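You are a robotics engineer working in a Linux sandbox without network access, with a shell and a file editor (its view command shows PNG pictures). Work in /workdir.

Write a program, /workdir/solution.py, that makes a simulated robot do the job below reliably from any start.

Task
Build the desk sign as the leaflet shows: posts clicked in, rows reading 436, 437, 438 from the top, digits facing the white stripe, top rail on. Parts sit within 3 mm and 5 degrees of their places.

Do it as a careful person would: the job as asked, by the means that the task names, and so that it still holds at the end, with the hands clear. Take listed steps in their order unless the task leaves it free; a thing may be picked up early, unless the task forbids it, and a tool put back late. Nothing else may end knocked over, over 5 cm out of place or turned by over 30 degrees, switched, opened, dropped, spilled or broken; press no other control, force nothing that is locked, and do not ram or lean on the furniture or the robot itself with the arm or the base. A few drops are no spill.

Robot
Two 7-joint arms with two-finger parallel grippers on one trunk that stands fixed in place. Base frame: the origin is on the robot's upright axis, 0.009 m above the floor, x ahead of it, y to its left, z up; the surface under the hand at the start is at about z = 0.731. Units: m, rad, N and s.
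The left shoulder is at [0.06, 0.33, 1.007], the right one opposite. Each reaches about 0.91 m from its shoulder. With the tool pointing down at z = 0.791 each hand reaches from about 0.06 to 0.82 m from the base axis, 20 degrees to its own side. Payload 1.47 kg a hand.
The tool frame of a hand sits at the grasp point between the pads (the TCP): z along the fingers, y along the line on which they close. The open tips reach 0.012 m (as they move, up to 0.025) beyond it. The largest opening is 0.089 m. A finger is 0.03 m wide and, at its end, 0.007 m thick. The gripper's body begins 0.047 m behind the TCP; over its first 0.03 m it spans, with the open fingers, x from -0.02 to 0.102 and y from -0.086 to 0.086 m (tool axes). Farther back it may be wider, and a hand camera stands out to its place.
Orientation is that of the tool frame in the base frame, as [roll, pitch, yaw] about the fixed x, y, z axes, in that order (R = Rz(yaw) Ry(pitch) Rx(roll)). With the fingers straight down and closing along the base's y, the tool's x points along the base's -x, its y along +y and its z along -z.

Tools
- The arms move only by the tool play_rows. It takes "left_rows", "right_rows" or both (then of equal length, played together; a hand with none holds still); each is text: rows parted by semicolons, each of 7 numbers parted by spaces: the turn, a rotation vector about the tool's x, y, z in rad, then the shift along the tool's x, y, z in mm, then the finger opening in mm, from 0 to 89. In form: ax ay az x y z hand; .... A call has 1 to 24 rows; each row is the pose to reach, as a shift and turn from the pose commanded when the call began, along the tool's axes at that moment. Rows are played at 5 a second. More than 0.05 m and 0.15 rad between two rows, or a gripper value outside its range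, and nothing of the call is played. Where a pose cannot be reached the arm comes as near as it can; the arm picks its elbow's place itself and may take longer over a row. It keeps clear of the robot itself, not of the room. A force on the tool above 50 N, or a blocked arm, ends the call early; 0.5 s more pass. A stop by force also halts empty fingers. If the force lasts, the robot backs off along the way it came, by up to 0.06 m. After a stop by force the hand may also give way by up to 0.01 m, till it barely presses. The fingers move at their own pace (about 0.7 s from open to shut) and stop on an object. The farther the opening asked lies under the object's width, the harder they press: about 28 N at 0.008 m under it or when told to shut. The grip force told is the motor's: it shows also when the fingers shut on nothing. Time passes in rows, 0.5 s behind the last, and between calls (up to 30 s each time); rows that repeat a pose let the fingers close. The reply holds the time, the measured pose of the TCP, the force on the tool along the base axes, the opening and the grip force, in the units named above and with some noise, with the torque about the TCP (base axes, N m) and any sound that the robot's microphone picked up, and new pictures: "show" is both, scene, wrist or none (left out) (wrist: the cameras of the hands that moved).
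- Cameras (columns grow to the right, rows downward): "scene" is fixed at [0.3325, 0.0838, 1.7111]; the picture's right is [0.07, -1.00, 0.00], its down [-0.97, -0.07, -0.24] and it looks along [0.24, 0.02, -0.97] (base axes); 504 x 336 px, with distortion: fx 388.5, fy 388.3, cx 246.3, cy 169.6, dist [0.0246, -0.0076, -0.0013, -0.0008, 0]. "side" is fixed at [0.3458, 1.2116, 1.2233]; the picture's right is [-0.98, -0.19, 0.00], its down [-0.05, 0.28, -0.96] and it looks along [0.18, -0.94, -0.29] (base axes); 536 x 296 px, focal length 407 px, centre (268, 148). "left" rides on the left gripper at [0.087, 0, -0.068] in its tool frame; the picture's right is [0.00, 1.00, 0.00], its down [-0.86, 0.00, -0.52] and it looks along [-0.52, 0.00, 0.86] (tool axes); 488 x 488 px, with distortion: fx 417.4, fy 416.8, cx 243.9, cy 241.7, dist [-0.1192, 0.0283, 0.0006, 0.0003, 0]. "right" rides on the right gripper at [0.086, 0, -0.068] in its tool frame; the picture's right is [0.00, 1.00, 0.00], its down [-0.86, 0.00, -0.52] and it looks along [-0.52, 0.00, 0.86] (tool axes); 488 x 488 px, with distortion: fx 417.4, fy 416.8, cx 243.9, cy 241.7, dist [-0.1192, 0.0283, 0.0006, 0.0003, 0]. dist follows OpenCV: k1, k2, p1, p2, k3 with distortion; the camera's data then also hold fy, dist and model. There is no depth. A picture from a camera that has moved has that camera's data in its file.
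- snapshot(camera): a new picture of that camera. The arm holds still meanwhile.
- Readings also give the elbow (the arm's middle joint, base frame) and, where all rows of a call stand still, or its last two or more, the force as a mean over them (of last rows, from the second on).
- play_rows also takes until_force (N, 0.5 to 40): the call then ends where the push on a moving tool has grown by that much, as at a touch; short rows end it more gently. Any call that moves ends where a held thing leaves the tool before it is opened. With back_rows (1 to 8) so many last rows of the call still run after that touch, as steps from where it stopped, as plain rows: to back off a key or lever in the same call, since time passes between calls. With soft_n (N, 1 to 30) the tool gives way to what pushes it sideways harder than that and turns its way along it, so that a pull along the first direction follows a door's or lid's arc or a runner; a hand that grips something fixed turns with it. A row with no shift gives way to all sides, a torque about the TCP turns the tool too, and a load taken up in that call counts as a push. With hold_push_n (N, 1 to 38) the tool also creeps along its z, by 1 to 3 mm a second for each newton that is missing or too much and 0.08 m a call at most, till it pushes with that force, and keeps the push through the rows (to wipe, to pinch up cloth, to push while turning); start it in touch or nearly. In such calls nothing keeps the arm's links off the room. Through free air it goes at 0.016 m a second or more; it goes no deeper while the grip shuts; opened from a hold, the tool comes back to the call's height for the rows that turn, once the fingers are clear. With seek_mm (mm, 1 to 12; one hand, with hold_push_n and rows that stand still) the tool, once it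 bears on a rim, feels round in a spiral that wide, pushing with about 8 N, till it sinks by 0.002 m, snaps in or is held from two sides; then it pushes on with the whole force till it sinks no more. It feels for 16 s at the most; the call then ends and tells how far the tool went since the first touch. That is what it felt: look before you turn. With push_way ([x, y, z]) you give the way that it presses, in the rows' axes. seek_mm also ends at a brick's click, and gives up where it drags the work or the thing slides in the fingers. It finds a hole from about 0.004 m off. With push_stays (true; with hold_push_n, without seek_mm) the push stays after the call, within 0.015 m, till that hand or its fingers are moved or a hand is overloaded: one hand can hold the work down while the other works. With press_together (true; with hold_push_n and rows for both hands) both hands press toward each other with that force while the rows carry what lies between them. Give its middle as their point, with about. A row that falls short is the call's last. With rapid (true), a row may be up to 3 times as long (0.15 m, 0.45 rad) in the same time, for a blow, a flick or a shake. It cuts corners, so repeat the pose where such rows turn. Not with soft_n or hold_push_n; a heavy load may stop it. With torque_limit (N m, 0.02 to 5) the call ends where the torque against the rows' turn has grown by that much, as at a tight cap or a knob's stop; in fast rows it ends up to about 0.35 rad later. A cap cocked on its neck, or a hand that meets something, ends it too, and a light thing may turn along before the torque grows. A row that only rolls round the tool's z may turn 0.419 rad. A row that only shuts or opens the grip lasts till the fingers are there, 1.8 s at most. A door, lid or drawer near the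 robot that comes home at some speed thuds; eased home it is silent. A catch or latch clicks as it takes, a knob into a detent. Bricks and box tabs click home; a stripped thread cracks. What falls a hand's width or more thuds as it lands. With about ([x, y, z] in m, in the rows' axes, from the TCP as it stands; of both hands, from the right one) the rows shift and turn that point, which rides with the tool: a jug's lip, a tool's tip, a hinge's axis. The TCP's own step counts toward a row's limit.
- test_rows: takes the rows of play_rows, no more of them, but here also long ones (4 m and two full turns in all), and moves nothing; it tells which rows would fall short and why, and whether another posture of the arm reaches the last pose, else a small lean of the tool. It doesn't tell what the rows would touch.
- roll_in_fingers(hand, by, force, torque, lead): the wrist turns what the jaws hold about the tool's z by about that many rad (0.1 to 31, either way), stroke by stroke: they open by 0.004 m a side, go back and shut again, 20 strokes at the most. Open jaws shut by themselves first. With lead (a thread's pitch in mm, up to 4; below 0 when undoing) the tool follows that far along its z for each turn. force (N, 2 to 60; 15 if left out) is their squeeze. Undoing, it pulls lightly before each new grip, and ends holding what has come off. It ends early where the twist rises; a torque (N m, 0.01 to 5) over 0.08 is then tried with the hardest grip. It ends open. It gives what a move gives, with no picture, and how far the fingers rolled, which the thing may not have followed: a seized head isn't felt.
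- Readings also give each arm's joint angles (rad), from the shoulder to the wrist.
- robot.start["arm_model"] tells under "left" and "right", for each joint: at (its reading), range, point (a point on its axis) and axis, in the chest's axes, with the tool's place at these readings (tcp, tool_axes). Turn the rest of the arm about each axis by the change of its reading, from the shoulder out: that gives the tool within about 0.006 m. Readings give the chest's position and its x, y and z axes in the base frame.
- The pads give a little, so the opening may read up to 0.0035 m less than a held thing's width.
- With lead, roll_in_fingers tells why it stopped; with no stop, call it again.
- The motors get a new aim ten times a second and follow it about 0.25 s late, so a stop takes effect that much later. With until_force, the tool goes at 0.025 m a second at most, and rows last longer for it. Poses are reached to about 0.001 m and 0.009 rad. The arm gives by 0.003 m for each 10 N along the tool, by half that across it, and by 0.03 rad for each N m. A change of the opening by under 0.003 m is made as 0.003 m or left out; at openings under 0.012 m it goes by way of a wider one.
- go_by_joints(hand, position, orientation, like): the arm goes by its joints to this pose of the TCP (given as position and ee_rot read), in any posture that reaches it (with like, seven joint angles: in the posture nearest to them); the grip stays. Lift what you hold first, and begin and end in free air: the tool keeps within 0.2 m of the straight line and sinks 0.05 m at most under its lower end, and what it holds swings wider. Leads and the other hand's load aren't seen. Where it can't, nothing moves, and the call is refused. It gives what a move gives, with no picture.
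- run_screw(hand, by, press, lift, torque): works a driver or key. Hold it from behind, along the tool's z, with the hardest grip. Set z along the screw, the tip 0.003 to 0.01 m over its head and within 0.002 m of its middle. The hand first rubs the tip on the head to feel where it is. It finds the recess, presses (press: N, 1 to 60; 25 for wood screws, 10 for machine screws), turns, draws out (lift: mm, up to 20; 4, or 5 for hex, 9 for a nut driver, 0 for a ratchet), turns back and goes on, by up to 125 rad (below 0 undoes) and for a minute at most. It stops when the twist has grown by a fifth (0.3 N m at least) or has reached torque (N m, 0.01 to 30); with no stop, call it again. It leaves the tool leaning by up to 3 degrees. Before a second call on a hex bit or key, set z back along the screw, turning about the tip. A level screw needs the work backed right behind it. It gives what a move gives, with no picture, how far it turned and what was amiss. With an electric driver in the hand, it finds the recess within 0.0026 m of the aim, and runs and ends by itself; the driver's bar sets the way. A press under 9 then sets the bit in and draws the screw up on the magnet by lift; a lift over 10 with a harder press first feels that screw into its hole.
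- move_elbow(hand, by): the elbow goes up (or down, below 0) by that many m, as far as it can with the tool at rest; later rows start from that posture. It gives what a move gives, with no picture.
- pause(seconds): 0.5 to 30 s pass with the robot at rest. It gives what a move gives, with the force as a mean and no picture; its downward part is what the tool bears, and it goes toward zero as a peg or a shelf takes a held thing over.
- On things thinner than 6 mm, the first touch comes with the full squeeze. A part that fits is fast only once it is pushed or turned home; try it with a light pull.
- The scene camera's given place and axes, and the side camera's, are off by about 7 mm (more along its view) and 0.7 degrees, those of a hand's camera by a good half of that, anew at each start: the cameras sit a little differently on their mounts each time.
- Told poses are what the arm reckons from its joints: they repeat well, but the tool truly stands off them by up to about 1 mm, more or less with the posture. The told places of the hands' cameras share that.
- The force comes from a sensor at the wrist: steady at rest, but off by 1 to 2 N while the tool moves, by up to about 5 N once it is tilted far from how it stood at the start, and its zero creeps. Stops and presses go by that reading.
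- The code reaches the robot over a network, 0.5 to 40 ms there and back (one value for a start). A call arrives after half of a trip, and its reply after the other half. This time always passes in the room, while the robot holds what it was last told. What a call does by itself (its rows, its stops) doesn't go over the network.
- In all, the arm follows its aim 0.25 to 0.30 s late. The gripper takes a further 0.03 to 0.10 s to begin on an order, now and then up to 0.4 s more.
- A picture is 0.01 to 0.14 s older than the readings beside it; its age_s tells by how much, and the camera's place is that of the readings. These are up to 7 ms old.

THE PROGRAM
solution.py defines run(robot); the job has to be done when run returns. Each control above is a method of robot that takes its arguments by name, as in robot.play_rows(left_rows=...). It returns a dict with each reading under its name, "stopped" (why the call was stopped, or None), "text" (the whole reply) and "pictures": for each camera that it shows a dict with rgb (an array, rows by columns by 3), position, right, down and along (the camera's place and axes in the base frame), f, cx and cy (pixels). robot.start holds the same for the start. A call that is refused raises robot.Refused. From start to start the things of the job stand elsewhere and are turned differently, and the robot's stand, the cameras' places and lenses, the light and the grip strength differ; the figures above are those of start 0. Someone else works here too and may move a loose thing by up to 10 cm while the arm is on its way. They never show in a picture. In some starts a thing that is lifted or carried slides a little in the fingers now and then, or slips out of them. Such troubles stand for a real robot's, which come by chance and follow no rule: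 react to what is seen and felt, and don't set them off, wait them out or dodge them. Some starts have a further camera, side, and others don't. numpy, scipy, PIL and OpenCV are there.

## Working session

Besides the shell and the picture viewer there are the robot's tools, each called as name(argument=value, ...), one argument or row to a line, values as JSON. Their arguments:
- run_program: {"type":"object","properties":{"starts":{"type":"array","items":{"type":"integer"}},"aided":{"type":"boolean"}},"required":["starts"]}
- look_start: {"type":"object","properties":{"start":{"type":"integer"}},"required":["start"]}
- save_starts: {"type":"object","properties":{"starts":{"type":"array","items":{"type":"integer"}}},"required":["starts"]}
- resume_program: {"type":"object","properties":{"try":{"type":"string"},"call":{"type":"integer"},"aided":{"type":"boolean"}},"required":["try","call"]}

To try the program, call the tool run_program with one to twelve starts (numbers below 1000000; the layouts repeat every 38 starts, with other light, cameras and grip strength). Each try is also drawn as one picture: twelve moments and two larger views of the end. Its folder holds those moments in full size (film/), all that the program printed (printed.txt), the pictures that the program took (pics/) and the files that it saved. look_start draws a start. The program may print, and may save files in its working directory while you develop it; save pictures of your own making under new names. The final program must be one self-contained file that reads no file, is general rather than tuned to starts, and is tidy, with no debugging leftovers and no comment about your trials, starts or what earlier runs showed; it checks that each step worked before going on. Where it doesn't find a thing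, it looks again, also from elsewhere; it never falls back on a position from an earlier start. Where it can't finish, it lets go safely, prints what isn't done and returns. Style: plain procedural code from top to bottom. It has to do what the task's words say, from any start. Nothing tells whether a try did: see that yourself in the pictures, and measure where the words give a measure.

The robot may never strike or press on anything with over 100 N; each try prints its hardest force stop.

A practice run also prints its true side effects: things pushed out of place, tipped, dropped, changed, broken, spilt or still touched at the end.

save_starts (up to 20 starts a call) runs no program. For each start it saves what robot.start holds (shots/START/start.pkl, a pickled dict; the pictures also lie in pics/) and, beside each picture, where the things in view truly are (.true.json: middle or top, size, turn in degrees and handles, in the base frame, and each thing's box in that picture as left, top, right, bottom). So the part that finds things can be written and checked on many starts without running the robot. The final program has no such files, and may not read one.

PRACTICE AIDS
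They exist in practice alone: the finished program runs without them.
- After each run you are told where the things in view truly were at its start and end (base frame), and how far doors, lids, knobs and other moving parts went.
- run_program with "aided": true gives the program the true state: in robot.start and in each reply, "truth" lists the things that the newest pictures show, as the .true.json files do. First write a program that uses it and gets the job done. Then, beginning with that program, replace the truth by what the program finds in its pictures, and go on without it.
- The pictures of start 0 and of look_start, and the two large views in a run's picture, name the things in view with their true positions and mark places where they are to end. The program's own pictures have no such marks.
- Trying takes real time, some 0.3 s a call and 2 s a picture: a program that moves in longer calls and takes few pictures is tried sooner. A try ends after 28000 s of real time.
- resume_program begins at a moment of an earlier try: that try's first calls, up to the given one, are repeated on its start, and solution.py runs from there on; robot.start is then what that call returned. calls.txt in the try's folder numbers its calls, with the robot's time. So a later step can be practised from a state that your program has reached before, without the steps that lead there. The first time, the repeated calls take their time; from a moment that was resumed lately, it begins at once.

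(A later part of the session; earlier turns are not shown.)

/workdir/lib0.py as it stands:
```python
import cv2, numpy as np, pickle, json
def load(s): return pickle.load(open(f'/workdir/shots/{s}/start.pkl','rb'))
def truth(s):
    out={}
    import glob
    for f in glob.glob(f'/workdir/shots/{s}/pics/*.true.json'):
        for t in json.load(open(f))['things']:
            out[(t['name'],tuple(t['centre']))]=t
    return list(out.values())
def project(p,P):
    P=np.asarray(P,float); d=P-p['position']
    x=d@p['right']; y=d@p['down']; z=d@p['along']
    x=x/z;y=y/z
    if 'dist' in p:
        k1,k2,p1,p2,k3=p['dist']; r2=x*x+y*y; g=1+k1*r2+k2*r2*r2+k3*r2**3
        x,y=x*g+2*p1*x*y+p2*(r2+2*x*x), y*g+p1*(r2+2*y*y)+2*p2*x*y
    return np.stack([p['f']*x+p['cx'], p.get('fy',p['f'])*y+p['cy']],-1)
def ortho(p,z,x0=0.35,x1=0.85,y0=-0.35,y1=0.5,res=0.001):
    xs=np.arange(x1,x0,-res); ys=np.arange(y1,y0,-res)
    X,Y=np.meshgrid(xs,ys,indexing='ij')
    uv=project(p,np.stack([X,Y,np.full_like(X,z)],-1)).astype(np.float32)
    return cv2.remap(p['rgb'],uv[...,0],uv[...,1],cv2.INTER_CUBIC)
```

View /workdir/v/e0.png

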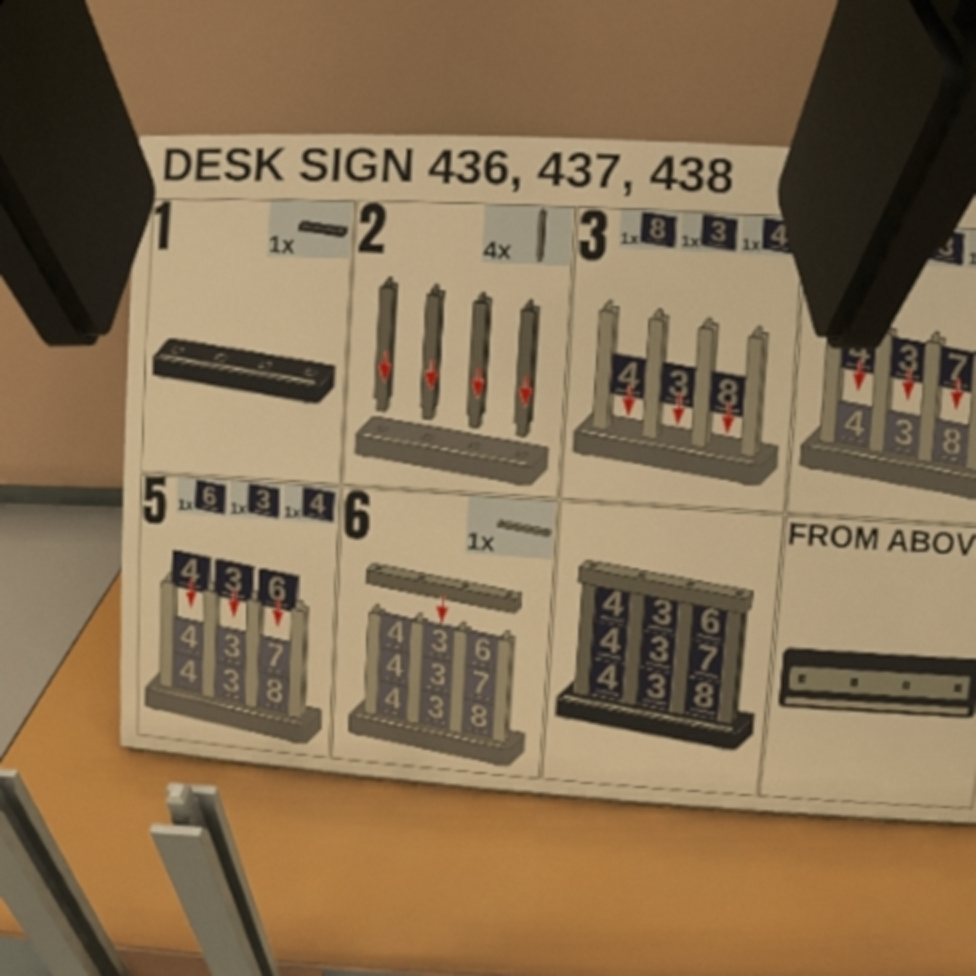

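View /workdir/v/a.png

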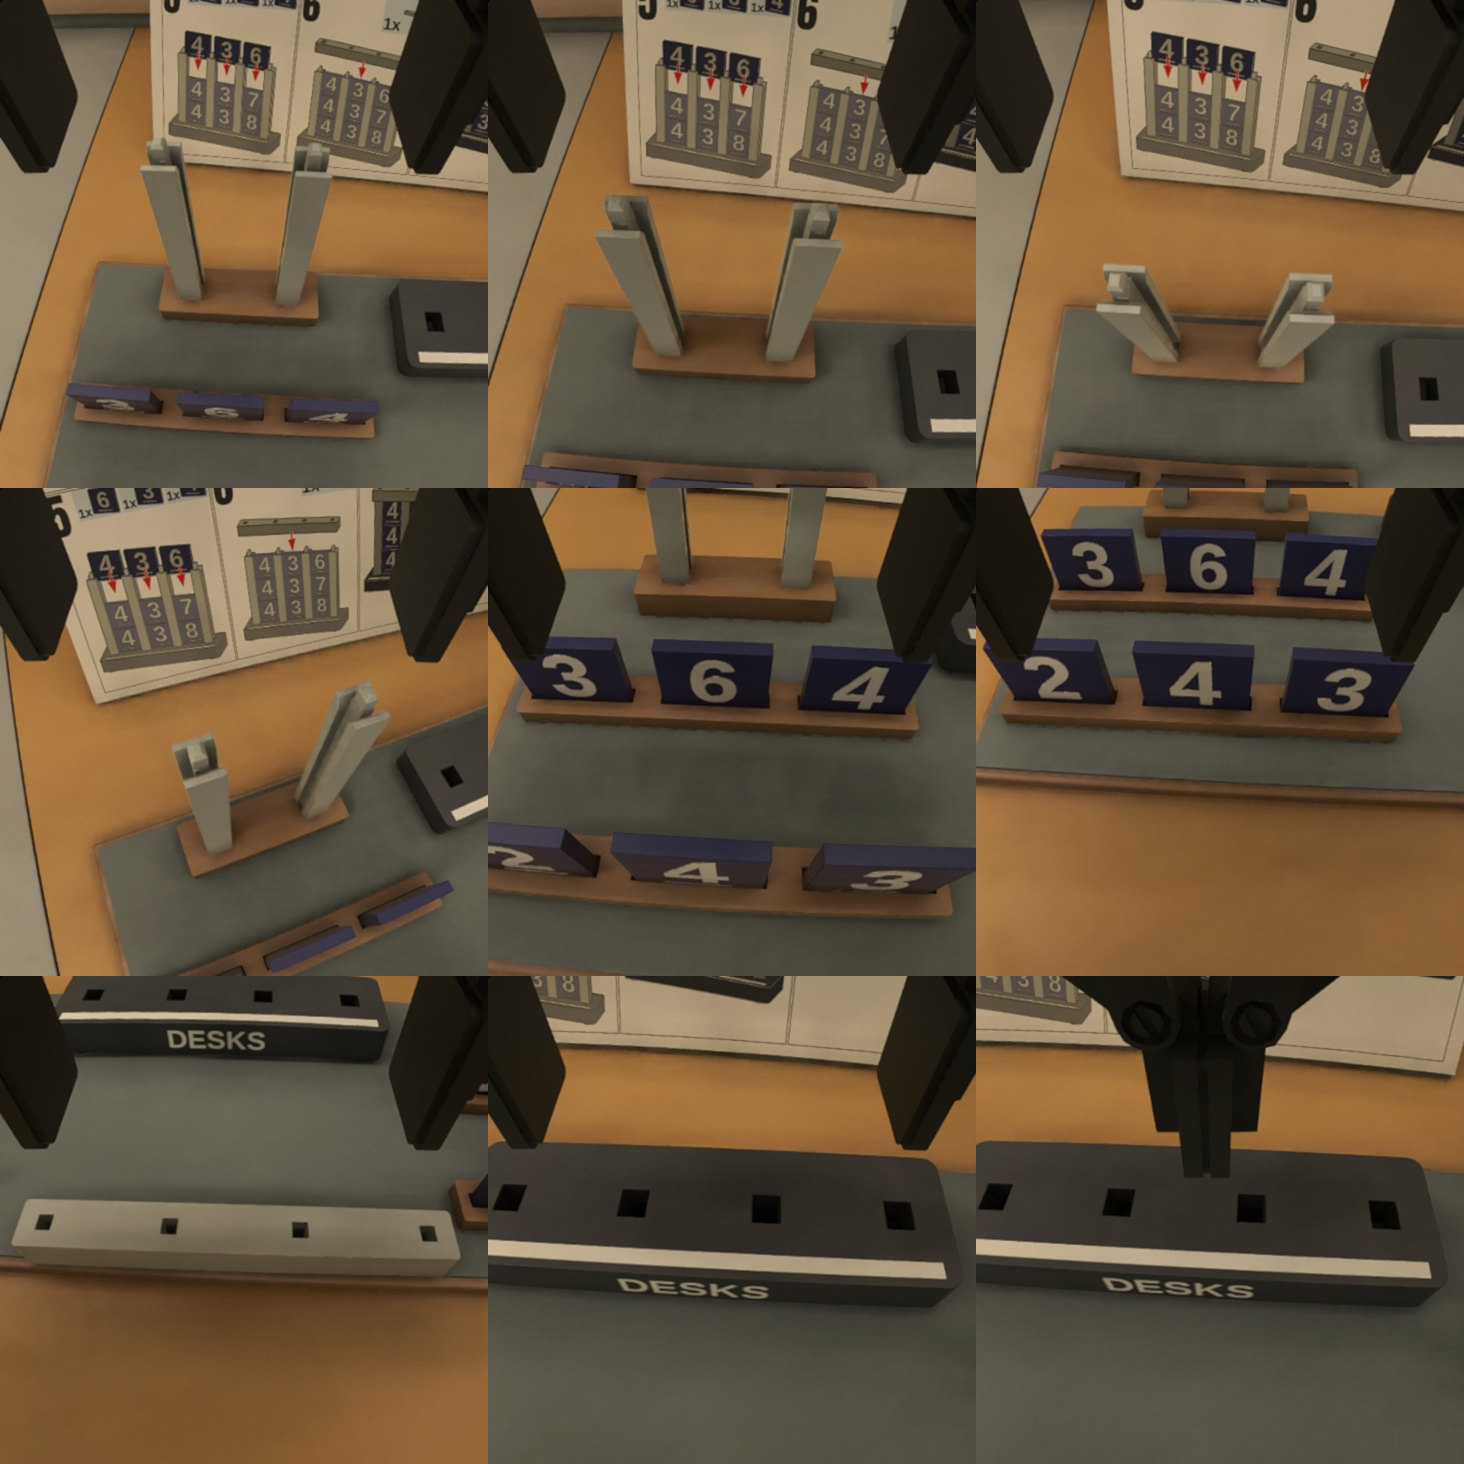

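```bash
cd /workdir; python3 -c "
import pickle,cv2,numpy as np
S=pickle.load(open('runs/003_start0/shots.pkl','rb'))
ims=[s['pictures']['left']['rgb'][::-1,::-1,::-1] for s in S[:12]]
def c(i,x,y,w=80): return cv2.resize(ims[i][y-w//2:y+w//2,x-w//2:x+w//2],(400,400),interpolation=cv2.INTER_CUBIC)
cv2.imwrite('v/a.png',np.vstack([np.hstack([c(4,135,220),c(4,325,225),c(5,145,290),c(5,335,300)]),np.hstack([c(6,195,270),c(6,360,220),c(0,90,410),c(0,230,175,120)])]))
"
python3 -c "
from lib0 import *
np.set_printoptions(precision=4,suppress=True,linewidth=200)
# board-frame layout, per layout
rows=[]
for s in range(38):
    T=truth(s)
    p=np.array(sorted([t['centre'] for t in T if 'post' in t['name']],key=lambda c:-c[1]))
    if len(p)<4: continue
    L=np.linalg.norm(p[0]-p[3]); ey=(p[0]-p[3])/L; ex=np.array([ey[1],-ey[0],0]); o=p.mean(0)
    sc=L/0.4315
    tl=sorted([(round(((t['centre']-o)@ex)/sc,2),-((t['centre']-o)@ey)/sc,t['name'].split()[1],(t['centre'][2]-o[2])/sc) for t in T if 'tile' in t['name']],key=lambda a:(round(a[0]/0.07),a[1]))
    b=[t for t in T if 'board' in t['name']]
    print(s,round(sc,3),np.round((p-o)@ey/sc,4),' '.join(a[2][:3] for a in tl), [t['size'] for t in b])
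    rows+= [(((t['centre']-o)@ex)/sc,((t['centre']-o)@ey)/sc,(t['centre'][2]-o[2])/sc) for t in T if 'tile' in t['name']]
rows=np.array(rows)
for x in (-0.07,-0.14):
  for y in (0.25,0.195,0.14,-0.14,-0.195,-0.25):
    m=(abs(rows[:,0]-x)<0.02)&(abs(rows[:,1]-y)<0.02)
    if m.any(): print(m.sum(),rows[m].mean(0),rows[m].std(0))
"
```

```text
0 1.0 [ 0.2158  0.1577 -0.1577 -0.2157] two fou thr thr eig thr six fou sev fou []
1 1.122 [ 0.216   0.158  -0.1585 -0.2155] two fou thr thr eig thr six fou fiv sev fou []
2 1.113 [ 0.2158  0.1579 -0.1579 -0.2157] two fou thr thr eig thr six fou sev fou []
3 1.052 [ 0.2155  0.1584 -0.1579 -0.216 ] fou thr thr eig thr six fou sev fou []
4 1.104 [ 0.2157  0.1582 -0.1582 -0.2157] fou thr thr eig thr six fou sev fou []
5 1.02 [ 0.216   0.1581 -0.1586 -0.2155] fou thr thr eig thr six fou fiv sev fou []
6 1.073 [ 0.2155  0.1583 -0.1578 -0.216 ] two fou thr thr eig thr six fou fiv sev fou []
7 0.983 [ 0.2155  0.1584 -0.1579 -0.216 ] two fou thr thr eig thr six fou sev fou [[0.566, 0.198, 0.024]]
8 1.024 [ 0.2155  0.1585 -0.158  -0.216 ] two fou thr thr eig thr six fou sev fou []
9 1.059 [ 0.2155  0.1587 -0.1583 -0.216 ] two fou thr thr eig thr six fou fiv sev fou []
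10 0.983 [ 0.2157  0.1586 -0.1586 -0.2157] two fou thr thr eig thr six fou sev fou [[0.565, 0.198, 0.024]]
11 0.991 [ 0.2157  0.1579 -0.1578 -0.2158] fou thr thr eig thr six fou fiv sev fou []
12 1.095 [ 0.2155  0.1587 -0.1582 -0.216 ] two fou thr thr eig thr six fou fiv sev fou []
13 1.018 [ 0.216   0.1576 -0.1581 -0.2155] two fou thr thr eig thr six fou sev fou []
14 1.104 [ 0.2157  0.1585 -0.1585 -0.2158] two fou thr thr eig thr six fou fiv sev fou []
15 0.969 [ 0.2158  0.1579 -0.1579 -0.2157] two fou thr thr eig thr six fou sev fou [[0.557, 0.195, 0.023]]
16 0.985 [ 0.2158  0.1579 -0.1579 -0.2157] two fou thr thr eig thr six fou sev fou []
17 1.002 [ 0.2155  0.1586 -0.1581 -0.216 ] two fou thr thr eig thr six fou fiv sev fou []
18 0.988 [ 0.2157  0.158  -0.158  -0.2158] two fou thr thr eig thr six fou sev fou [[0.568, 0.199, 0.024]]
19 1.02 [ 0.2155  0.1586 -0.1581 -0.216 ] two fou thr thr eig thr six fou fiv sev fou []
20 1.097 [ 0.2157  0.1583 -0.1583 -0.2158] two fou thr thr eig thr six fou fiv sev fou []
21 0.993 [ 0.2157  0.1583 -0.1583 -0.2158] two fou thr thr eig thr six fou sev fou [[0.57, 0.2, 0.024]]
22 1.054 [ 0.2155  0.1586 -0.1581 -0.216 ] two fou thr thr eig thr six fou sev fou [[0.607, 0.212, 0.025]]
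23 1.001 [ 0.2155  0.1584 -0.1579 -0.216 ] two fou thr thr eig thr six fou fiv sev fou []
24 1.102 [ 0.2157  0.1585 -0.1585 -0.2158] two fou thr thr eig thr six fou fiv sev fou []
25 1.015 [ 0.216   0.1579 -0.1584 -0.2155] two fou thr thr eig thr six fou sev fou [[0.584, 0.204, 0.024]]
26 1.105 [ 0.216   0.1577 -0.1582 -0.2155] two fou thr thr eig thr six fou fiv sev fou []
27 1.033 [ 0.2158  0.1584 -0.1584 -0.2158] two fou thr thr eig thr six fou fiv sev fou []
28 1.078 [ 0.2158  0.1582 -0.1582 -0.2157] two fou thr thr eig thr six fou fiv sev fou []
29 0.965 [ 0.216   0.1578 -0.1583 -0.2155] two fou thr thr eig thr six fou sev fou []
30 0.996 [ 0.2158  0.1584 -0.1584 -0.2158] two fou thr thr eig thr six fou sev fou [[0.573, 0.201, 0.024]]
31 1.064 [ 0.2155  0.1582 -0.1577 -0.216 ] fou thr thr eig thr six fou fiv sev fou []
32 0.976 [ 0.2157  0.1584 -0.1583 -0.2158] two fou thr thr eig thr six fou sev fou []
33 1.05 [ 0.2155  0.1584 -0.1579 -0.216 ] two fou thr thr eig thr six fou fiv sev fou []
34 0.969 [ 0.2158  0.1585 -0.1585 -0.2158] two fou thr thr eig thr six fou sev fou []
35 0.968 [ 0.216   0.1579 -0.1585 -0.2155] fou thr thr eig thr six fou sev fou []
36 1.017 [ 0.216   0.158  -0.1585 -0.2155] two fou thr thr eig thr six fou fiv sev fou []
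37 1.121 [ 0.2155  0.1582 -0.1578 -0.216 ] fou thr thr eig thr six fou fiv sev fou []
38 [-0.0701  0.2474 -0.0504] [0.0004 0.0003 0.0005]
38 [-0.07    0.1918 -0.0504] [0.0003 0.0004 0.0005]
38 [-0.07    0.1361 -0.0504] [0.0002 0.0003 0.0005]
19 [-0.07   -0.136  -0.0504] [0.0003 0.0003 0.0004]
38 [-0.0701 -0.1918 -0.0504] [0.0003 0.0003 0.0005]
38 [-0.07   -0.2474 -0.0504] [0.0005 0.0004 0.0005]
31 [-0.14    0.2474 -0.0504] [0.0004 0.0003 0.0005]
38 [-0.14    0.1917 -0.0504] [0.0004 0.0004 0.0005]
38 [-0.14    0.1362 -0.0504] [0.0004 0.0003 0.0005]
38 [-0.14   -0.1361 -0.0504] [0.0004 0.0004 0.0005]
38 [-0.14   -0.1918 -0.0504] [0.0003 0.0004 0.0005]
```

View /workdir/v/a.png

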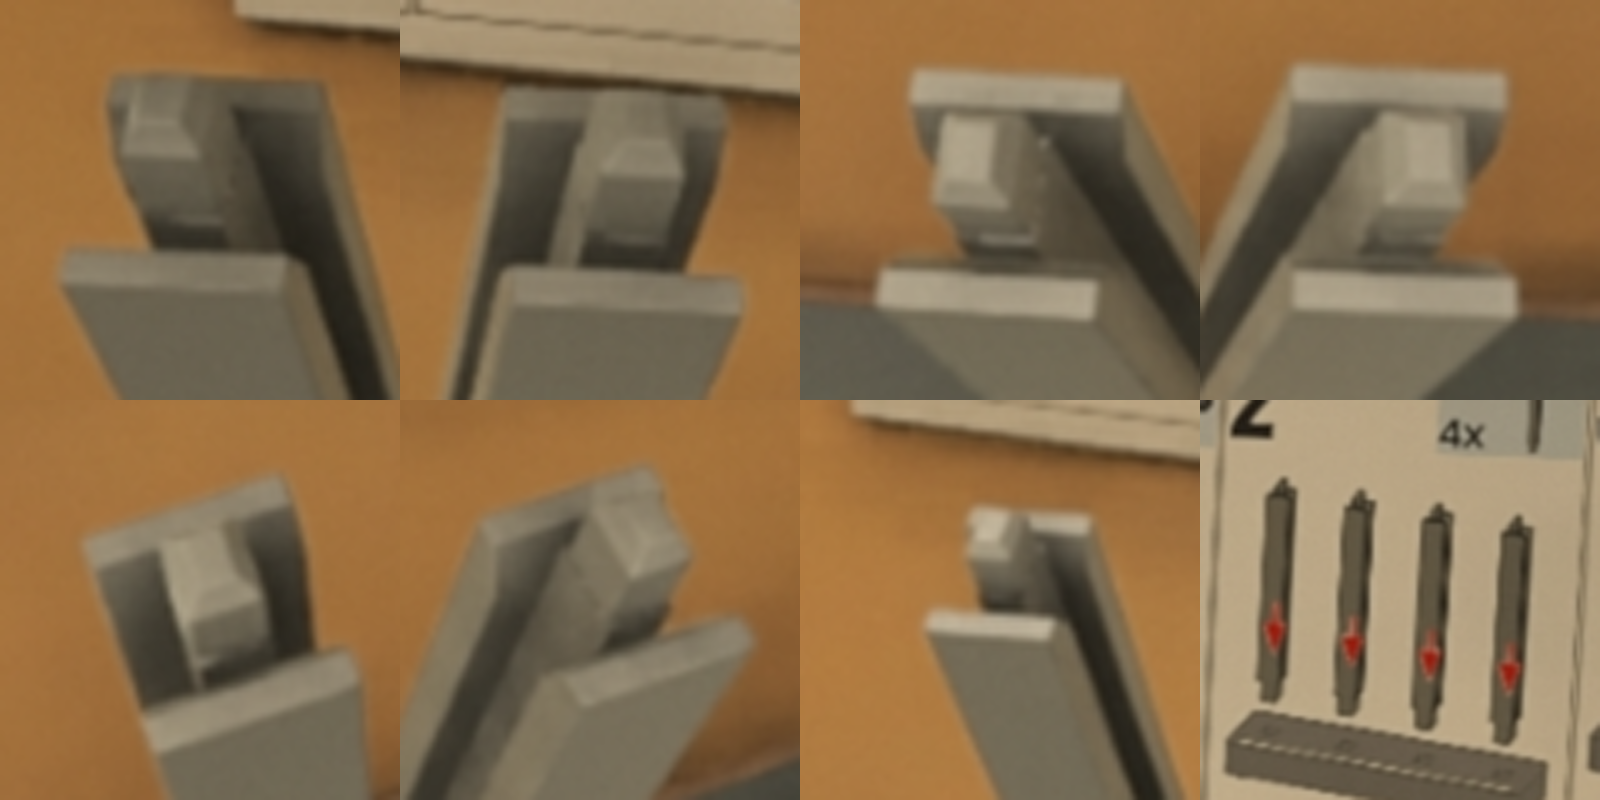

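```bash
cd /workdir; cat > kin0.py <<'E'
import numpy as np
from scipy.spatial.transform import Rotation as Rot
from lib0 import *
def rot(a,t):
    K=np.array([[0,-a[2],a[1]],[a[2],0,-a[0]],[-a[1],a[0],0]]); return np.eye(3)+np.sin(t)*K+(1-np.cos(t))*K@K
def fk(m,q,chest):
    R=np.eye(3); t=np.array(chest,float); P=[];A=[]
    for p,a,q0,qi in zip(np.array(m['point']),np.array(m['axis']),m['at'],q):
        a=a/np.linalg.norm(a)
        P.append(R@p+t);A.append(R@a)
        Ri=rot(a,qi-q0); t=t+R@(p-Ri@p); R=R@Ri
    return R@np.array(m['tcp'])+t, R@np.array(m['tool_axes']).T, np.array(P),np.array(A)
if __name__=='__main__':
    np.set_printoptions(precision=4,suppress=True,linewidth=200)
    for s in (0,1,2,5):
        st=load(s)
        for h in ('left','right'):
            m=st['arm_model'][h]
            p,R,P,A=fk(m,np.zeros(7),st['chest position'])
            if s==0: print(p,R,P,A,sep='\n')
            print(s,h,st[h+'_position'],st[h+'_ee_rot'],st[h+'_joint angles'],st['chest position'], p)
    st=load(0)
    print(fk(st['arm_model']['left'],[-0.337, 1.59, 1.763, 1.285, -1.644, 1.751, -2.197],st['chest position'])[:2])
    for s in range(38):
        st=load(s); print(s,st['left_position'],st['right_position'],np.round(st['left_ee_rot'],1),np.round(st['right_ee_rot'],1),st['left_joint angles'][6],st['right_joint angles'][6], list(st['pictures']), round(st['pictures']['left']['f']))
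E
python3 kin0.py
cat > solution.py <<'E'
import numpy as np, pickle
from scipy.spatial.transform import Rotation as Rot

def pose(r, h):
    return np.array(r[h + "_position"]), Rot.from_euler("xyz", r[h + "_ee_rot"]).as_matrix()

DOWN = np.diag([-1., 1., -1.])
def run(robot):
    st = {"r": robot.start}
    shots = []
    def move(h, p, R, g=89, **kw):
        p0, R0 = pose(st["r"], h)
        d = R0.T @ (np.array(p) - p0); w = Rot.from_matrix(R0.T @ R).as_rotvec()
        n = int(max(2, np.ceil(np.linalg.norm(d) / 0.04), np.ceil(np.linalg.norm(w) / 0.13)))
        rows = "; ".join(" ".join("%.4f" % v for v in [*(w * k / n), *(d * 1000 * k / n), g]) for k in range(1, n + 1))
        st["r"] = robot.play_rows(**{h + "_rows": rows}, **kw)
        p1, R1 = pose(st["r"], h)
        print(h, np.round(p, 4), "err", np.round((p1 - p) * 1000, 2), np.round(Rot.from_matrix(R1 @ R.T).as_rotvec(), 4), st["r"]["stopped"], st["r"][h + "_joint angles"])
        return st["r"]
    def snap(h):
        r = robot.snapshot(camera=h)
        shots.append((r, st["r"]))
        return r
    Ry = lambda a: Rot.from_euler("y", a, degrees=True).as_matrix()
    Rx = lambda a: Rot.from_euler("x", a, degrees=True).as_matrix()
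    Rz = lambda a: Rot.from_euler("z", a, degrees=True).as_matrix()
    move("right", [0.45, -0.20, 1.05], Rx(59) @ Rz(90) @ DOWN)
    for yaw, g in ((0, 6), (90, 6), (90, 6), (180, 6), (0, 21), (0, 45), (0, 89)):
        move("left", [0.45, 0.0, 0.95], Rz(yaw) @ DOWN, g=g); move("left", [0.45, 0.0, 0.95], Rz(yaw) @ DOWN, g=g); snap("right")
    snap("side")
    pickle.dump(shots, open("shots.pkl", "wb"))
E
```

```text
[-0.0408  0.3299  1.8893]
[[-1.      0.      0.0001]
 [-0.     -1.      0.    ]
 [ 0.0001  0.      1.    ]]
[[ 0.06    0.3299  1.0069]
 [ 0.06    0.3299  1.0069]
 [ 0.0601  0.3299  1.2999]
 [ 0.1125  0.3299  1.2999]
 [ 0.0351  0.3299  1.6425]
 [ 0.0351  0.3299  1.6425]
 [-0.0409  0.3299  1.7395]]
[[ 0.      0.     -1.    ]
 [ 0.      1.      0.    ]
 [-0.0001 -0.     -1.    ]
 [-0.      1.     -0.    ]
 [-0.     -0.     -1.    ]
 [ 0.      1.     -0.    ]
 [-0.0001 -0.     -1.    ]]
0 left [0.3895, 0.2501, 1.0594] [-3.142, 0.0, -3.142] [1.068, -0.62, -0.613, 2.213, -0.342, 1.463, -2.555] [0.0, -0.0001, 1.0069] [-0.0408  0.3299  1.8893]
[-0.0413 -0.3301  1.8892]
[[-1.     -0.0001 -0.0001]
 [ 0.0001 -1.     -0.    ]
 [-0.0001 -0.      1.    ]]
[[ 0.06   -0.3301  1.0069]
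 [ 0.06   -0.3301  1.0069]
 [ 0.06   -0.3301  1.2999]
 [ 0.1125 -0.3301  1.2999]
 [ 0.0349 -0.3301  1.6423]
 [ 0.0349 -0.3301  1.6423]
 [-0.0412 -0.3301  1.7394]]
[[ 0.      0.      1.    ]
 [ 0.0001  1.      0.    ]
 [-0.     -0.      1.    ]
 [ 0.0001  1.      0.    ]
 [-0.0001  0.      1.    ]
 [ 0.0001  1.     -0.    ]
 [-0.0001 -0.      1.    ]]
0 right [0.3673, -0.1361, 1.0748] [3.141, 0.0, -3.142] [1.023, -0.424, -0.367, 2.114, -0.148, 1.429, -2.433] [0.0, -0.0001, 1.0069] [-0.0413 -0.3301  1.8892]
1 left [0.4164, 0.2021, 1.0832] [3.142, 0.0, -3.14] [1.255, -0.476, -0.705, 2.035, -0.304, 1.485, -2.506] [-0.0002, 0.0, 1.007] [-0.0413  0.3299  1.8893]
1 right [0.4464, -0.1228, 1.0348] [-3.141, 0.0, -3.142] [0.763, -0.141, -0.253, 1.995, -0.037, 1.285, -2.618] [-0.0002, 0.0, 1.007] [-0.0413 -0.3301  1.8892]
2 left [0.4009, 0.2309, 1.0787] [-3.141, 0.0, 3.141] [0.531, -0.428, -0.195, 2.126, -0.08, 1.436, -2.779] [-0.0001, 0.0, 1.0071] [-0.0412  0.33    1.8895]
2 right [0.4005, -0.5412, 1.07] [3.141, 0.0, -3.141] [-0.787, -0.272, 0.199, 2.021, 0.054, 1.388, 2.538] [-0.0001, 0.0, 1.0071] [-0.0412 -0.3299  1.8894]
5 left [0.4211, 0.1923, 1.0693] [-3.14, 0.001, -3.14] [1.262, -0.447, -0.717, 2.058, -0.29, 1.435, -2.506] [0.0, 0.0, 1.007] [-0.0409  0.3299  1.8895]
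5 right [0.4333, -0.1629, 1.0202] [3.141, 0.0, 3.14] [1.157, -0.3, -0.653, 2.128, -0.188, 1.26, -2.555] [0.0, 0.0, 1.007] [-0.041  -0.3299  1.8893]
(array([0.6602, 0.0898, 0.8195]), array([[-1.    , -0.005 , -0.0013],
       [-0.005 ,  1.    ,  0.001 ],
       [ 0.0013,  0.001 , -1.    ]]))
0 [0.3895, 0.2501, 1.0594] [0.3673, -0.1361, 1.0748] [-3.1  0.  -3.1] [ 3.1  0.  -3.1] -2.555 -2.433 ['scene', 'right', 'left', 'side'] 417
1 [0.4164, 0.2021, 1.0832] [0.4464, -0.1228, 1.0348] [ 3.1  0.  -3.1] [-3.1  0.  -3.1] -2.506 -2.618 ['scene', 'right', 'left', 'side'] 417
2 [0.4009, 0.2309, 1.0787] [0.4005, -0.5412, 1.07] [-3.1  0.   3.1] [ 3.1  0.  -3.1] -2.779 2.538 ['scene', 'right', 'left', 'side'] 417
3 [0.3357, 0.6211, 1.0995] [0.4338, -0.161, 1.0024] [ 3.1  0.  -3.1] [ 3.1  0.  -3.1] 2.36 -2.557 ['scene', 'right', 'left', 'side'] 417
4 [0.3373, 0.6196, 1.0997] [0.4234, -0.1858, 1.0549] [-3.1  0.   3.1] [ 3.1  0.  -3.1] 2.36 -2.553 ['scene', 'right', 'left', 'side'] 417
5 [0.4211, 0.1923, 1.0693] [0.4333, -0.1629, 1.0202] [-3.1  0.  -3.1] [3.1 0.  3.1] -2.506 -2.555 ['scene', 'right', 'left', 'side'] 417
6 [0.3917, 0.247, 1.0852] [0.4459, -0.1223, 1.0339] [ 3.1  0.  -3.1] [3.1 0.  3.1] -2.688 -2.616 ['scene', 'right', 'left', 'side'] 417
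7 [0.469, 0.2548, 1.0177] [0.3632, -0.1465, 1.0976] [3.1 0.  3.1] [-3.1  0.   3.1] -2.447 -2.421 ['scene', 'right', 'left', 'side'] 417
8 [0.421, 0.1925, 1.0544] [0.4418, -0.2491, 1.0975] [-3.1  0.  -3.1] [ 3.1  0.  -3.1] -2.503 -2.466 ['scene', 'right', 'left', 'side'] 417
9 [0.3987, 0.2351, 1.0946] [0.3899, -0.0367, 1.0948] [ 3.1 -0.  -3.1] [ 3.1  0.  -3.1] -2.503 -2.421 ['scene', 'right', 'left', 'side'] 417
10 [0.4396, 0.144, 1.05] [0.3603, -0.1536, 1.0955] [3.1 0.  3.1] [3.1 0.  3.1] -2.625 -2.421 ['scene', 'right', 'left', 'side'] 417
11 [0.377, 0.2683, 1.0656] [0.4526, -0.0961, 0.9962] [-3.1  0.   3.1] [-3.1  0.   3.1] -2.676 -2.608 ['scene', 'right', 'left', 'side'] 417
12 [0.4111, 0.2109, 1.0456] [0.4315, -0.1674, 1.0343] [-3.1 -0.   3.1] [-3.1  0.  -3.1] -2.496 -2.555 ['scene', 'right', 'left', 'side'] 417
13 [0.4152, 0.3867, 1.0521] [0.4546, -0.0869, 1.0073] [-3.1  0.   3.1] [3.1 0.  3.1] 2.73 -2.594 ['scene', 'right', 'left', 'side'] 417
14 [0.4835, 0.4373, 1.0398] [0.4626, -0.011, 1.0952] [3.1 0.  3.1] [3.1 0.  3.1] 2.637 -2.456 ['scene', 'right', 'left', 'side'] 417
15 [0.4348, 0.1589, 1.0401] [0.3597, -0.1551, 1.1071] [-3.1  0.  -3.1] [3.1 0.  3.1] -2.627 -2.424 ['scene', 'right', 'left', 'side'] 417
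16 [0.5169, 0.401, 1.0728] [0.447, -0.1194, 1.0489] [ 3.1  0.  -3.1] [3.1 0.  3.1] -2.717 -2.618 ['scene', 'right', 'left', 'side'] 417
17 [0.4461, 0.1248, 1.0111] [0.4311, -0.1678, 0.9935] [-3.1  0.  -3.1] [ 3.1 -0.  -3.1] -2.62 -2.557 ['scene', 'right', 'left', 'side'] 417
18 [0.4486, 0.2026, 1.0118] [0.375, -0.1135, 1.0882] [-3.1  0.   3.1] [3.1 0.  3.1] -2.567 -2.454 ['scene', 'right', 'left', 'side'] 417
19 [0.4454, 0.1261, 1.0243] [0.4218, -0.1906, 1.0561] [ 3.1  0.  -3.1] [-3.1  0.   3.1] -2.615 -2.55 ['scene', 'right', 'left', 'side'] 417
20 [0.4558, 0.1952, 1.0775] [0.4357, -0.1567, 1.0453] [ 3.1 -0.   3.1] [-3.1  0.   3.1] -2.604 -2.56 ['scene', 'right', 'left', 'side'] 417
21 [0.456, 0.2113, 1.0101] [0.3757, -0.1119, 1.096] [-3.1  0.  -3.1] [3.1 0.  3.1] -2.588 -2.454 ['scene', 'right', 'left', 'side'] 417
22 [0.4538, 0.282, 1.0417] [0.3783, -0.0994, 1.0872] [-3.1  0.  -3.1] [3.1 0.  3.1] -2.436 -2.443 ['scene', 'right', 'left', 'side'] 417
23 [0.4106, 0.2118, 1.0416] [0.4419, -0.1376, 1.0369] [-3.1  0.  -3.1] [-3.1  0.   3.1] -2.489 -2.567 ['scene', 'right', 'left', 'side'] 417
24 [0.4246, 0.1847, 1.0369] [0.4336, -0.1624, 1.0102] [ 3.1  0.  -3.1] [3.1 0.  3.1] -2.505 -2.557 ['scene', 'right', 'left', 'side'] 417
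25 [0.4186, 0.2872, 1.012] [0.3809, -0.0908, 1.0986] [ 3.1 -0.   3.1] [-3.1  0.   3.1] -2.806 -2.464 ['scene', 'right', 'left', 'side'] 417
26 [0.431, 0.1702, 1.0269] [0.4274, -0.1769, 1.0049] [ 3.1  0.  -3.1] [3.1 0.  3.1] -2.625 -2.55 ['scene', 'right', 'left', 'side'] 417
27 [0.4291, 0.1734, 1.0529] [0.4417, -0.1371, 1.0456] [ 3.1  0.  -3.1] [-3.1  0.   3.1] -2.51 -2.567 ['scene', 'right', 'left', 'side'] 417
28 [0.4215, 0.1906, 1.084] [0.3719, -0.1229, 1.0897] [-3.1  0.   3.1] [-3.1  0.   3.1] -2.512 -2.44 ['scene', 'right', 'left', 'side'] 417
29 [0.4108, 0.3426, 1.0881] [0.3862, -0.0637, 1.0614] [3.1 0.  3.1] [ 3.1  0.  -3.1] 2.791 -2.47 ['scene', 'right', 'left', 'side'] 417
30 [0.391, 0.2485, 1.0681] [0.3679, -0.1343, 1.0855] [ 3.1  0.  -3.1] [ 3.1  0.  -3.1] -2.492 -2.435 ['scene', 'right', 'left', 'side'] 417
31 [0.4046, 0.2235, 1.1006] [0.4487, -0.1141, 1.0358] [3.1 0.  3.1] [-3.1  0.  -3.1] -2.316 -2.621 ['scene', 'right', 'left', 'side'] 417
32 [0.5927, 0.2604, 1.0005] [0.3441, -0.6123, 1.0821] [-3.1  0.   3.1] [ 3.1  0.  -3.1] -2.512 2.384 ['scene', 'right', 'left', 'side'] 417
33 [0.437, 0.2674, 1.0111] [0.4423, -0.1371, 1.0255] [3.1 0.  3.1] [3.1 0.  3.1] -2.574 -2.566 ['scene', 'right', 'left', 'side'] 417
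34 [0.425, 0.2516, 1.0283] [0.3611, -0.152, 1.0826] [-3.1  0.  -3.1] [-3.1  0.  -3.1] -2.546 -2.417 ['scene', 'right', 'left', 'side'] 417
35 [0.4276, 0.1772, 1.0576] [0.422, -0.1903, 1.0391] [ 3.1  0.  -3.1] [ 3.1  0.  -3.1] -2.51 -2.548 ['scene', 'right', 'left', 'side'] 417
36 [0.4238, 0.1856, 1.0118] [0.432, -0.1649, 1.0618] [3.1 0.  3.1] [-3.1  0.   3.1] -2.499 -2.56 ['scene', 'right', 'left', 'side'] 417
37 [0.3465, 0.61, 1.106] [0.3694, -0.1295, 1.0974] [ 3.1  0.  -3.1] [-3.1  0.   3.1] 2.354 -2.445 ['scene', 'right', 'left', 'side'] 417
```

```bash
cd /workdir; python3 - <<'E'
s=open('solution.py').read()
s=s.replace('''    move("right", [0.45, -0.20, 1.05], Rx(59) @ Rz(90) @ DOWN)
''','''    st["r"] = robot.go_by_joints(hand="right", position=[0.45, -0.20, 1.05], orientation=list(Rot.from_matrix(Rx(59) @ Rz(90) @ DOWN).as_euler("xyz")))
    print(st["r"]["text"])
''')
open('solution.py','w').write(s)
E
```

```text
(no output)
```

run_program(
  starts=[38],
  aided=true,
)

```text
start 38: the program crashed; ended at 18 s after 14 calls; force stops 0; side effects: none; picture: runs/004_start38/film.png
truly, at the start (base frame, m): number four tile middle [0.547, 0.296, 0.76], turned -93.0 degrees; number three tile middle [0.619, 0.349, 0.76], turned -93.0 degrees; number eight tile middle [0.528, -0.086, 0.76], turned -93.0 degrees; number four tile middle [0.614, 0.238, 0.76], turned -93.0 degrees; number three tile middle [0.531, -0.031, 0.76], turned -93.0 degrees; number seven tile middle [0.598, -0.09, 0.76], turned -93.0 degrees; number four tile middle [0.595, -0.145, 0.76], turned -93.0 degrees; number three tile middle [0.544, 0.241, 0.76], turned -93.0 degrees; number six tile middle [0.617, 0.293, 0.76], turned -93.0 degrees; sign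 top rail middle [0.514, 0.089, 0.748], turned 88.0 degrees; grooved post middle [0.688, 0.314, 0.81], turned -93.0 degrees; grooved post middle [0.685, 0.256, 0.81], turned -93.0 degrees; grooved post middle [0.669, -0.059, 0.81], turned -93.0 degrees; grooved post middle [0.667, -0.117, 0.81], turned -93.0 degrees; number five tile middle [0.601, -0.034, 0.76], turned -93.0 degrees; number two tile middle [0.549, 0.352, 0.76], turned -93.0 degrees
truly, at the end (base frame, m): number four tile middle [0.547, 0.296, 0.76], turned -93.0 degrees; number three tile middle [0.619, 0.349, 0.76], turned -93.0 degrees; number eight tile middle [0.528, -0.086, 0.76], turned -93.0 degrees; number four tile middle [0.614, 0.238, 0.76], turned -93.0 degrees; number three tile middle [0.531, -0.031, 0.76], turned -93.0 degrees; number seven tile middle [0.598, -0.09, 0.76], turned -93.0 degrees; number four tile middle [0.595, -0.145, 0.76], turned -93.0 degrees; number three tile middle [0.544, 0.241, 0.76], turned -93.0 degrees; number six tile middle [0.617, 0.293, 0.76], turned -93.0 degrees; sign top rail middle [0.514, 0.089, 0.748], turned 88.0 degrees; grooved post middle [0.688, 0.314, 0.81], turned -93.0 degrees; grooved post middle [0.685, 0.256, 0.81], turned -93.0 degrees; grooved post middle [0.669, -0.059, 0.81], turned -93.0 degrees; grooved post middle [0.667, -0.117, 0.81], turned -93.0 degrees; number five tile middle [0.601, -0.034, 0.76], turned -93.0 degrees; sign parts board middle [0.602, 0.102, 0.743], turned -93.0 degrees
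0.4]
left_wrist_torque: [0.01, 0.0, -0.01]
left_gripper_width: 0.0887
left_grip_force: 0.1
left_joint angles: [1.604, -0.74, -0.904, 2.105, -0.56, 1.555, -2.281]
left_elbow: [0.1069, 0.5019, 1.2449]
right_position: [0.4495, -0.2002, 1.0507]
right_ee_rot: [3.136, 1.031, -1.574]
right_contact_force: [-0.3, -0.7, -0.6]
right_wrist_torque: [0.12, -0.02, -0.05]
right_gripper_width: 0.0887
right_grip_force: 0.0
right_joint angles: [-0.3, -0.204, 0.099, 2.269, 1.021, 1.489, 1.044]
right_elbow: [0.0542, -0.3231, 1.305]
chest position: [-0.0001, -0.0001, 1.007]
chest axes: [[1.0, 0.0, 0.0], [0.0, 1.0, 0.0], [0.0, 0.0, 1.0]]
left [0.45 0.   0.95] err [0.5 0.  0.6] [0.0056 0.004  0.0006] None [2.73, -0.424, -1.869, 1.88, -0.442, 1.173, -2.124]
left [0.45 0.   0.95] err [-0.8  0.3 -0.5] [-0.0076 -0.007  -0.0016] None [2.704, -0.414, -1.85, 1.904, -0.438, 1.145, -2.126]
left [0.45 0.   0.95] err [-0.2 -0.3  0.1] [ 0.      0.0036 -0.0002] None [2.803, -0.34, -1.983, 1.892, -0.34, 1.134, -0.623]
left [0.45 0.   0.95] err [ 0.  -0.2  0.2] [ 0.      0.0036 -0.0032] None [2.803, -0.34, -1.981, 1.892, -0.34, 1.134, -0.625]
left [0.45 0.   0.95] err [ 1.   0.8 -1.1] [ 0.     -0.0056  0.0068] None [2.798, -0.333, -1.981, 1.902, -0.342, 1.122, -0.618]
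left [0.45 0.   0.95] err [-0.1 -0.3  0.5] [ 0.      0.0036 -0.0012] None [2.8, -0.339, -1.979, 1.892, -0.34, 1.134, -0.623]
left [0.45 0.   0.95] err [-0.2  0.4  0.2] [0.0004 0.002  0.002 ] None [2.784, -0.347, -1.958, 1.895, -0.354, 1.136, 0.96]
left [0.45 0.   0.95] err [-0.6 -0.   0.3] [ 0.0006 -0.     -0.002 ] None [2.784, -0.347, -1.958, 1.895, -0.354, 1.136, 0.956]
Traceback (most recent call last):
  File "solution.py", line 30, in run
    move("left", [0.45, 0.0, 0.95], Rz(yaw) @ DOWN, g=g); move("left", [0.45, 0.0, 0.95], Rz(yaw) @ DOWN, g=g); snap("right")
    ~~~~^^^^^^^^^^^^^^^^^^^^^^^^^^^^^^^^^^^^^^^^^^^^^^^^
  File "solution.py", line 16, in move
    st["r"] = robot.play_rows(**{h + "_rows": rows}, **kw)
              ~~~~~~~~~~~~~~~^^^^^^^^^^^^^^^^^^^^^^^^^^^^^
Refused: the rows must be a list of 1 to 24 entries
```

```bash
cd /workdir; ls runs/004_start38/pics; python3 -c "
import cv2,glob,numpy as np
f=sorted(glob.glob('runs/004_start38/pics/*right.png'))[1:]
ims=[cv2.imread(x)[::-1,::-1] for x in f]
ims=[cv2.resize((255*(im/255.)**0.6).astype(np.uint8),None,fx=1.5,fy=1.5) for im in ims]
cv2.imwrite('v/a.png',np.vstack([np.hstack(ims[:2]),np.hstack(ims[2:4])]))
"
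```

```text
000_left.json
000_left.png
000_right.json
000_right.png
000_scene.json
000_scene.png
000_side.json
000_side.png
005_right.json
005_right.png
009_right.json
009_right.png
012_right.json
012_right.png
016_right.json
016_right.png
```

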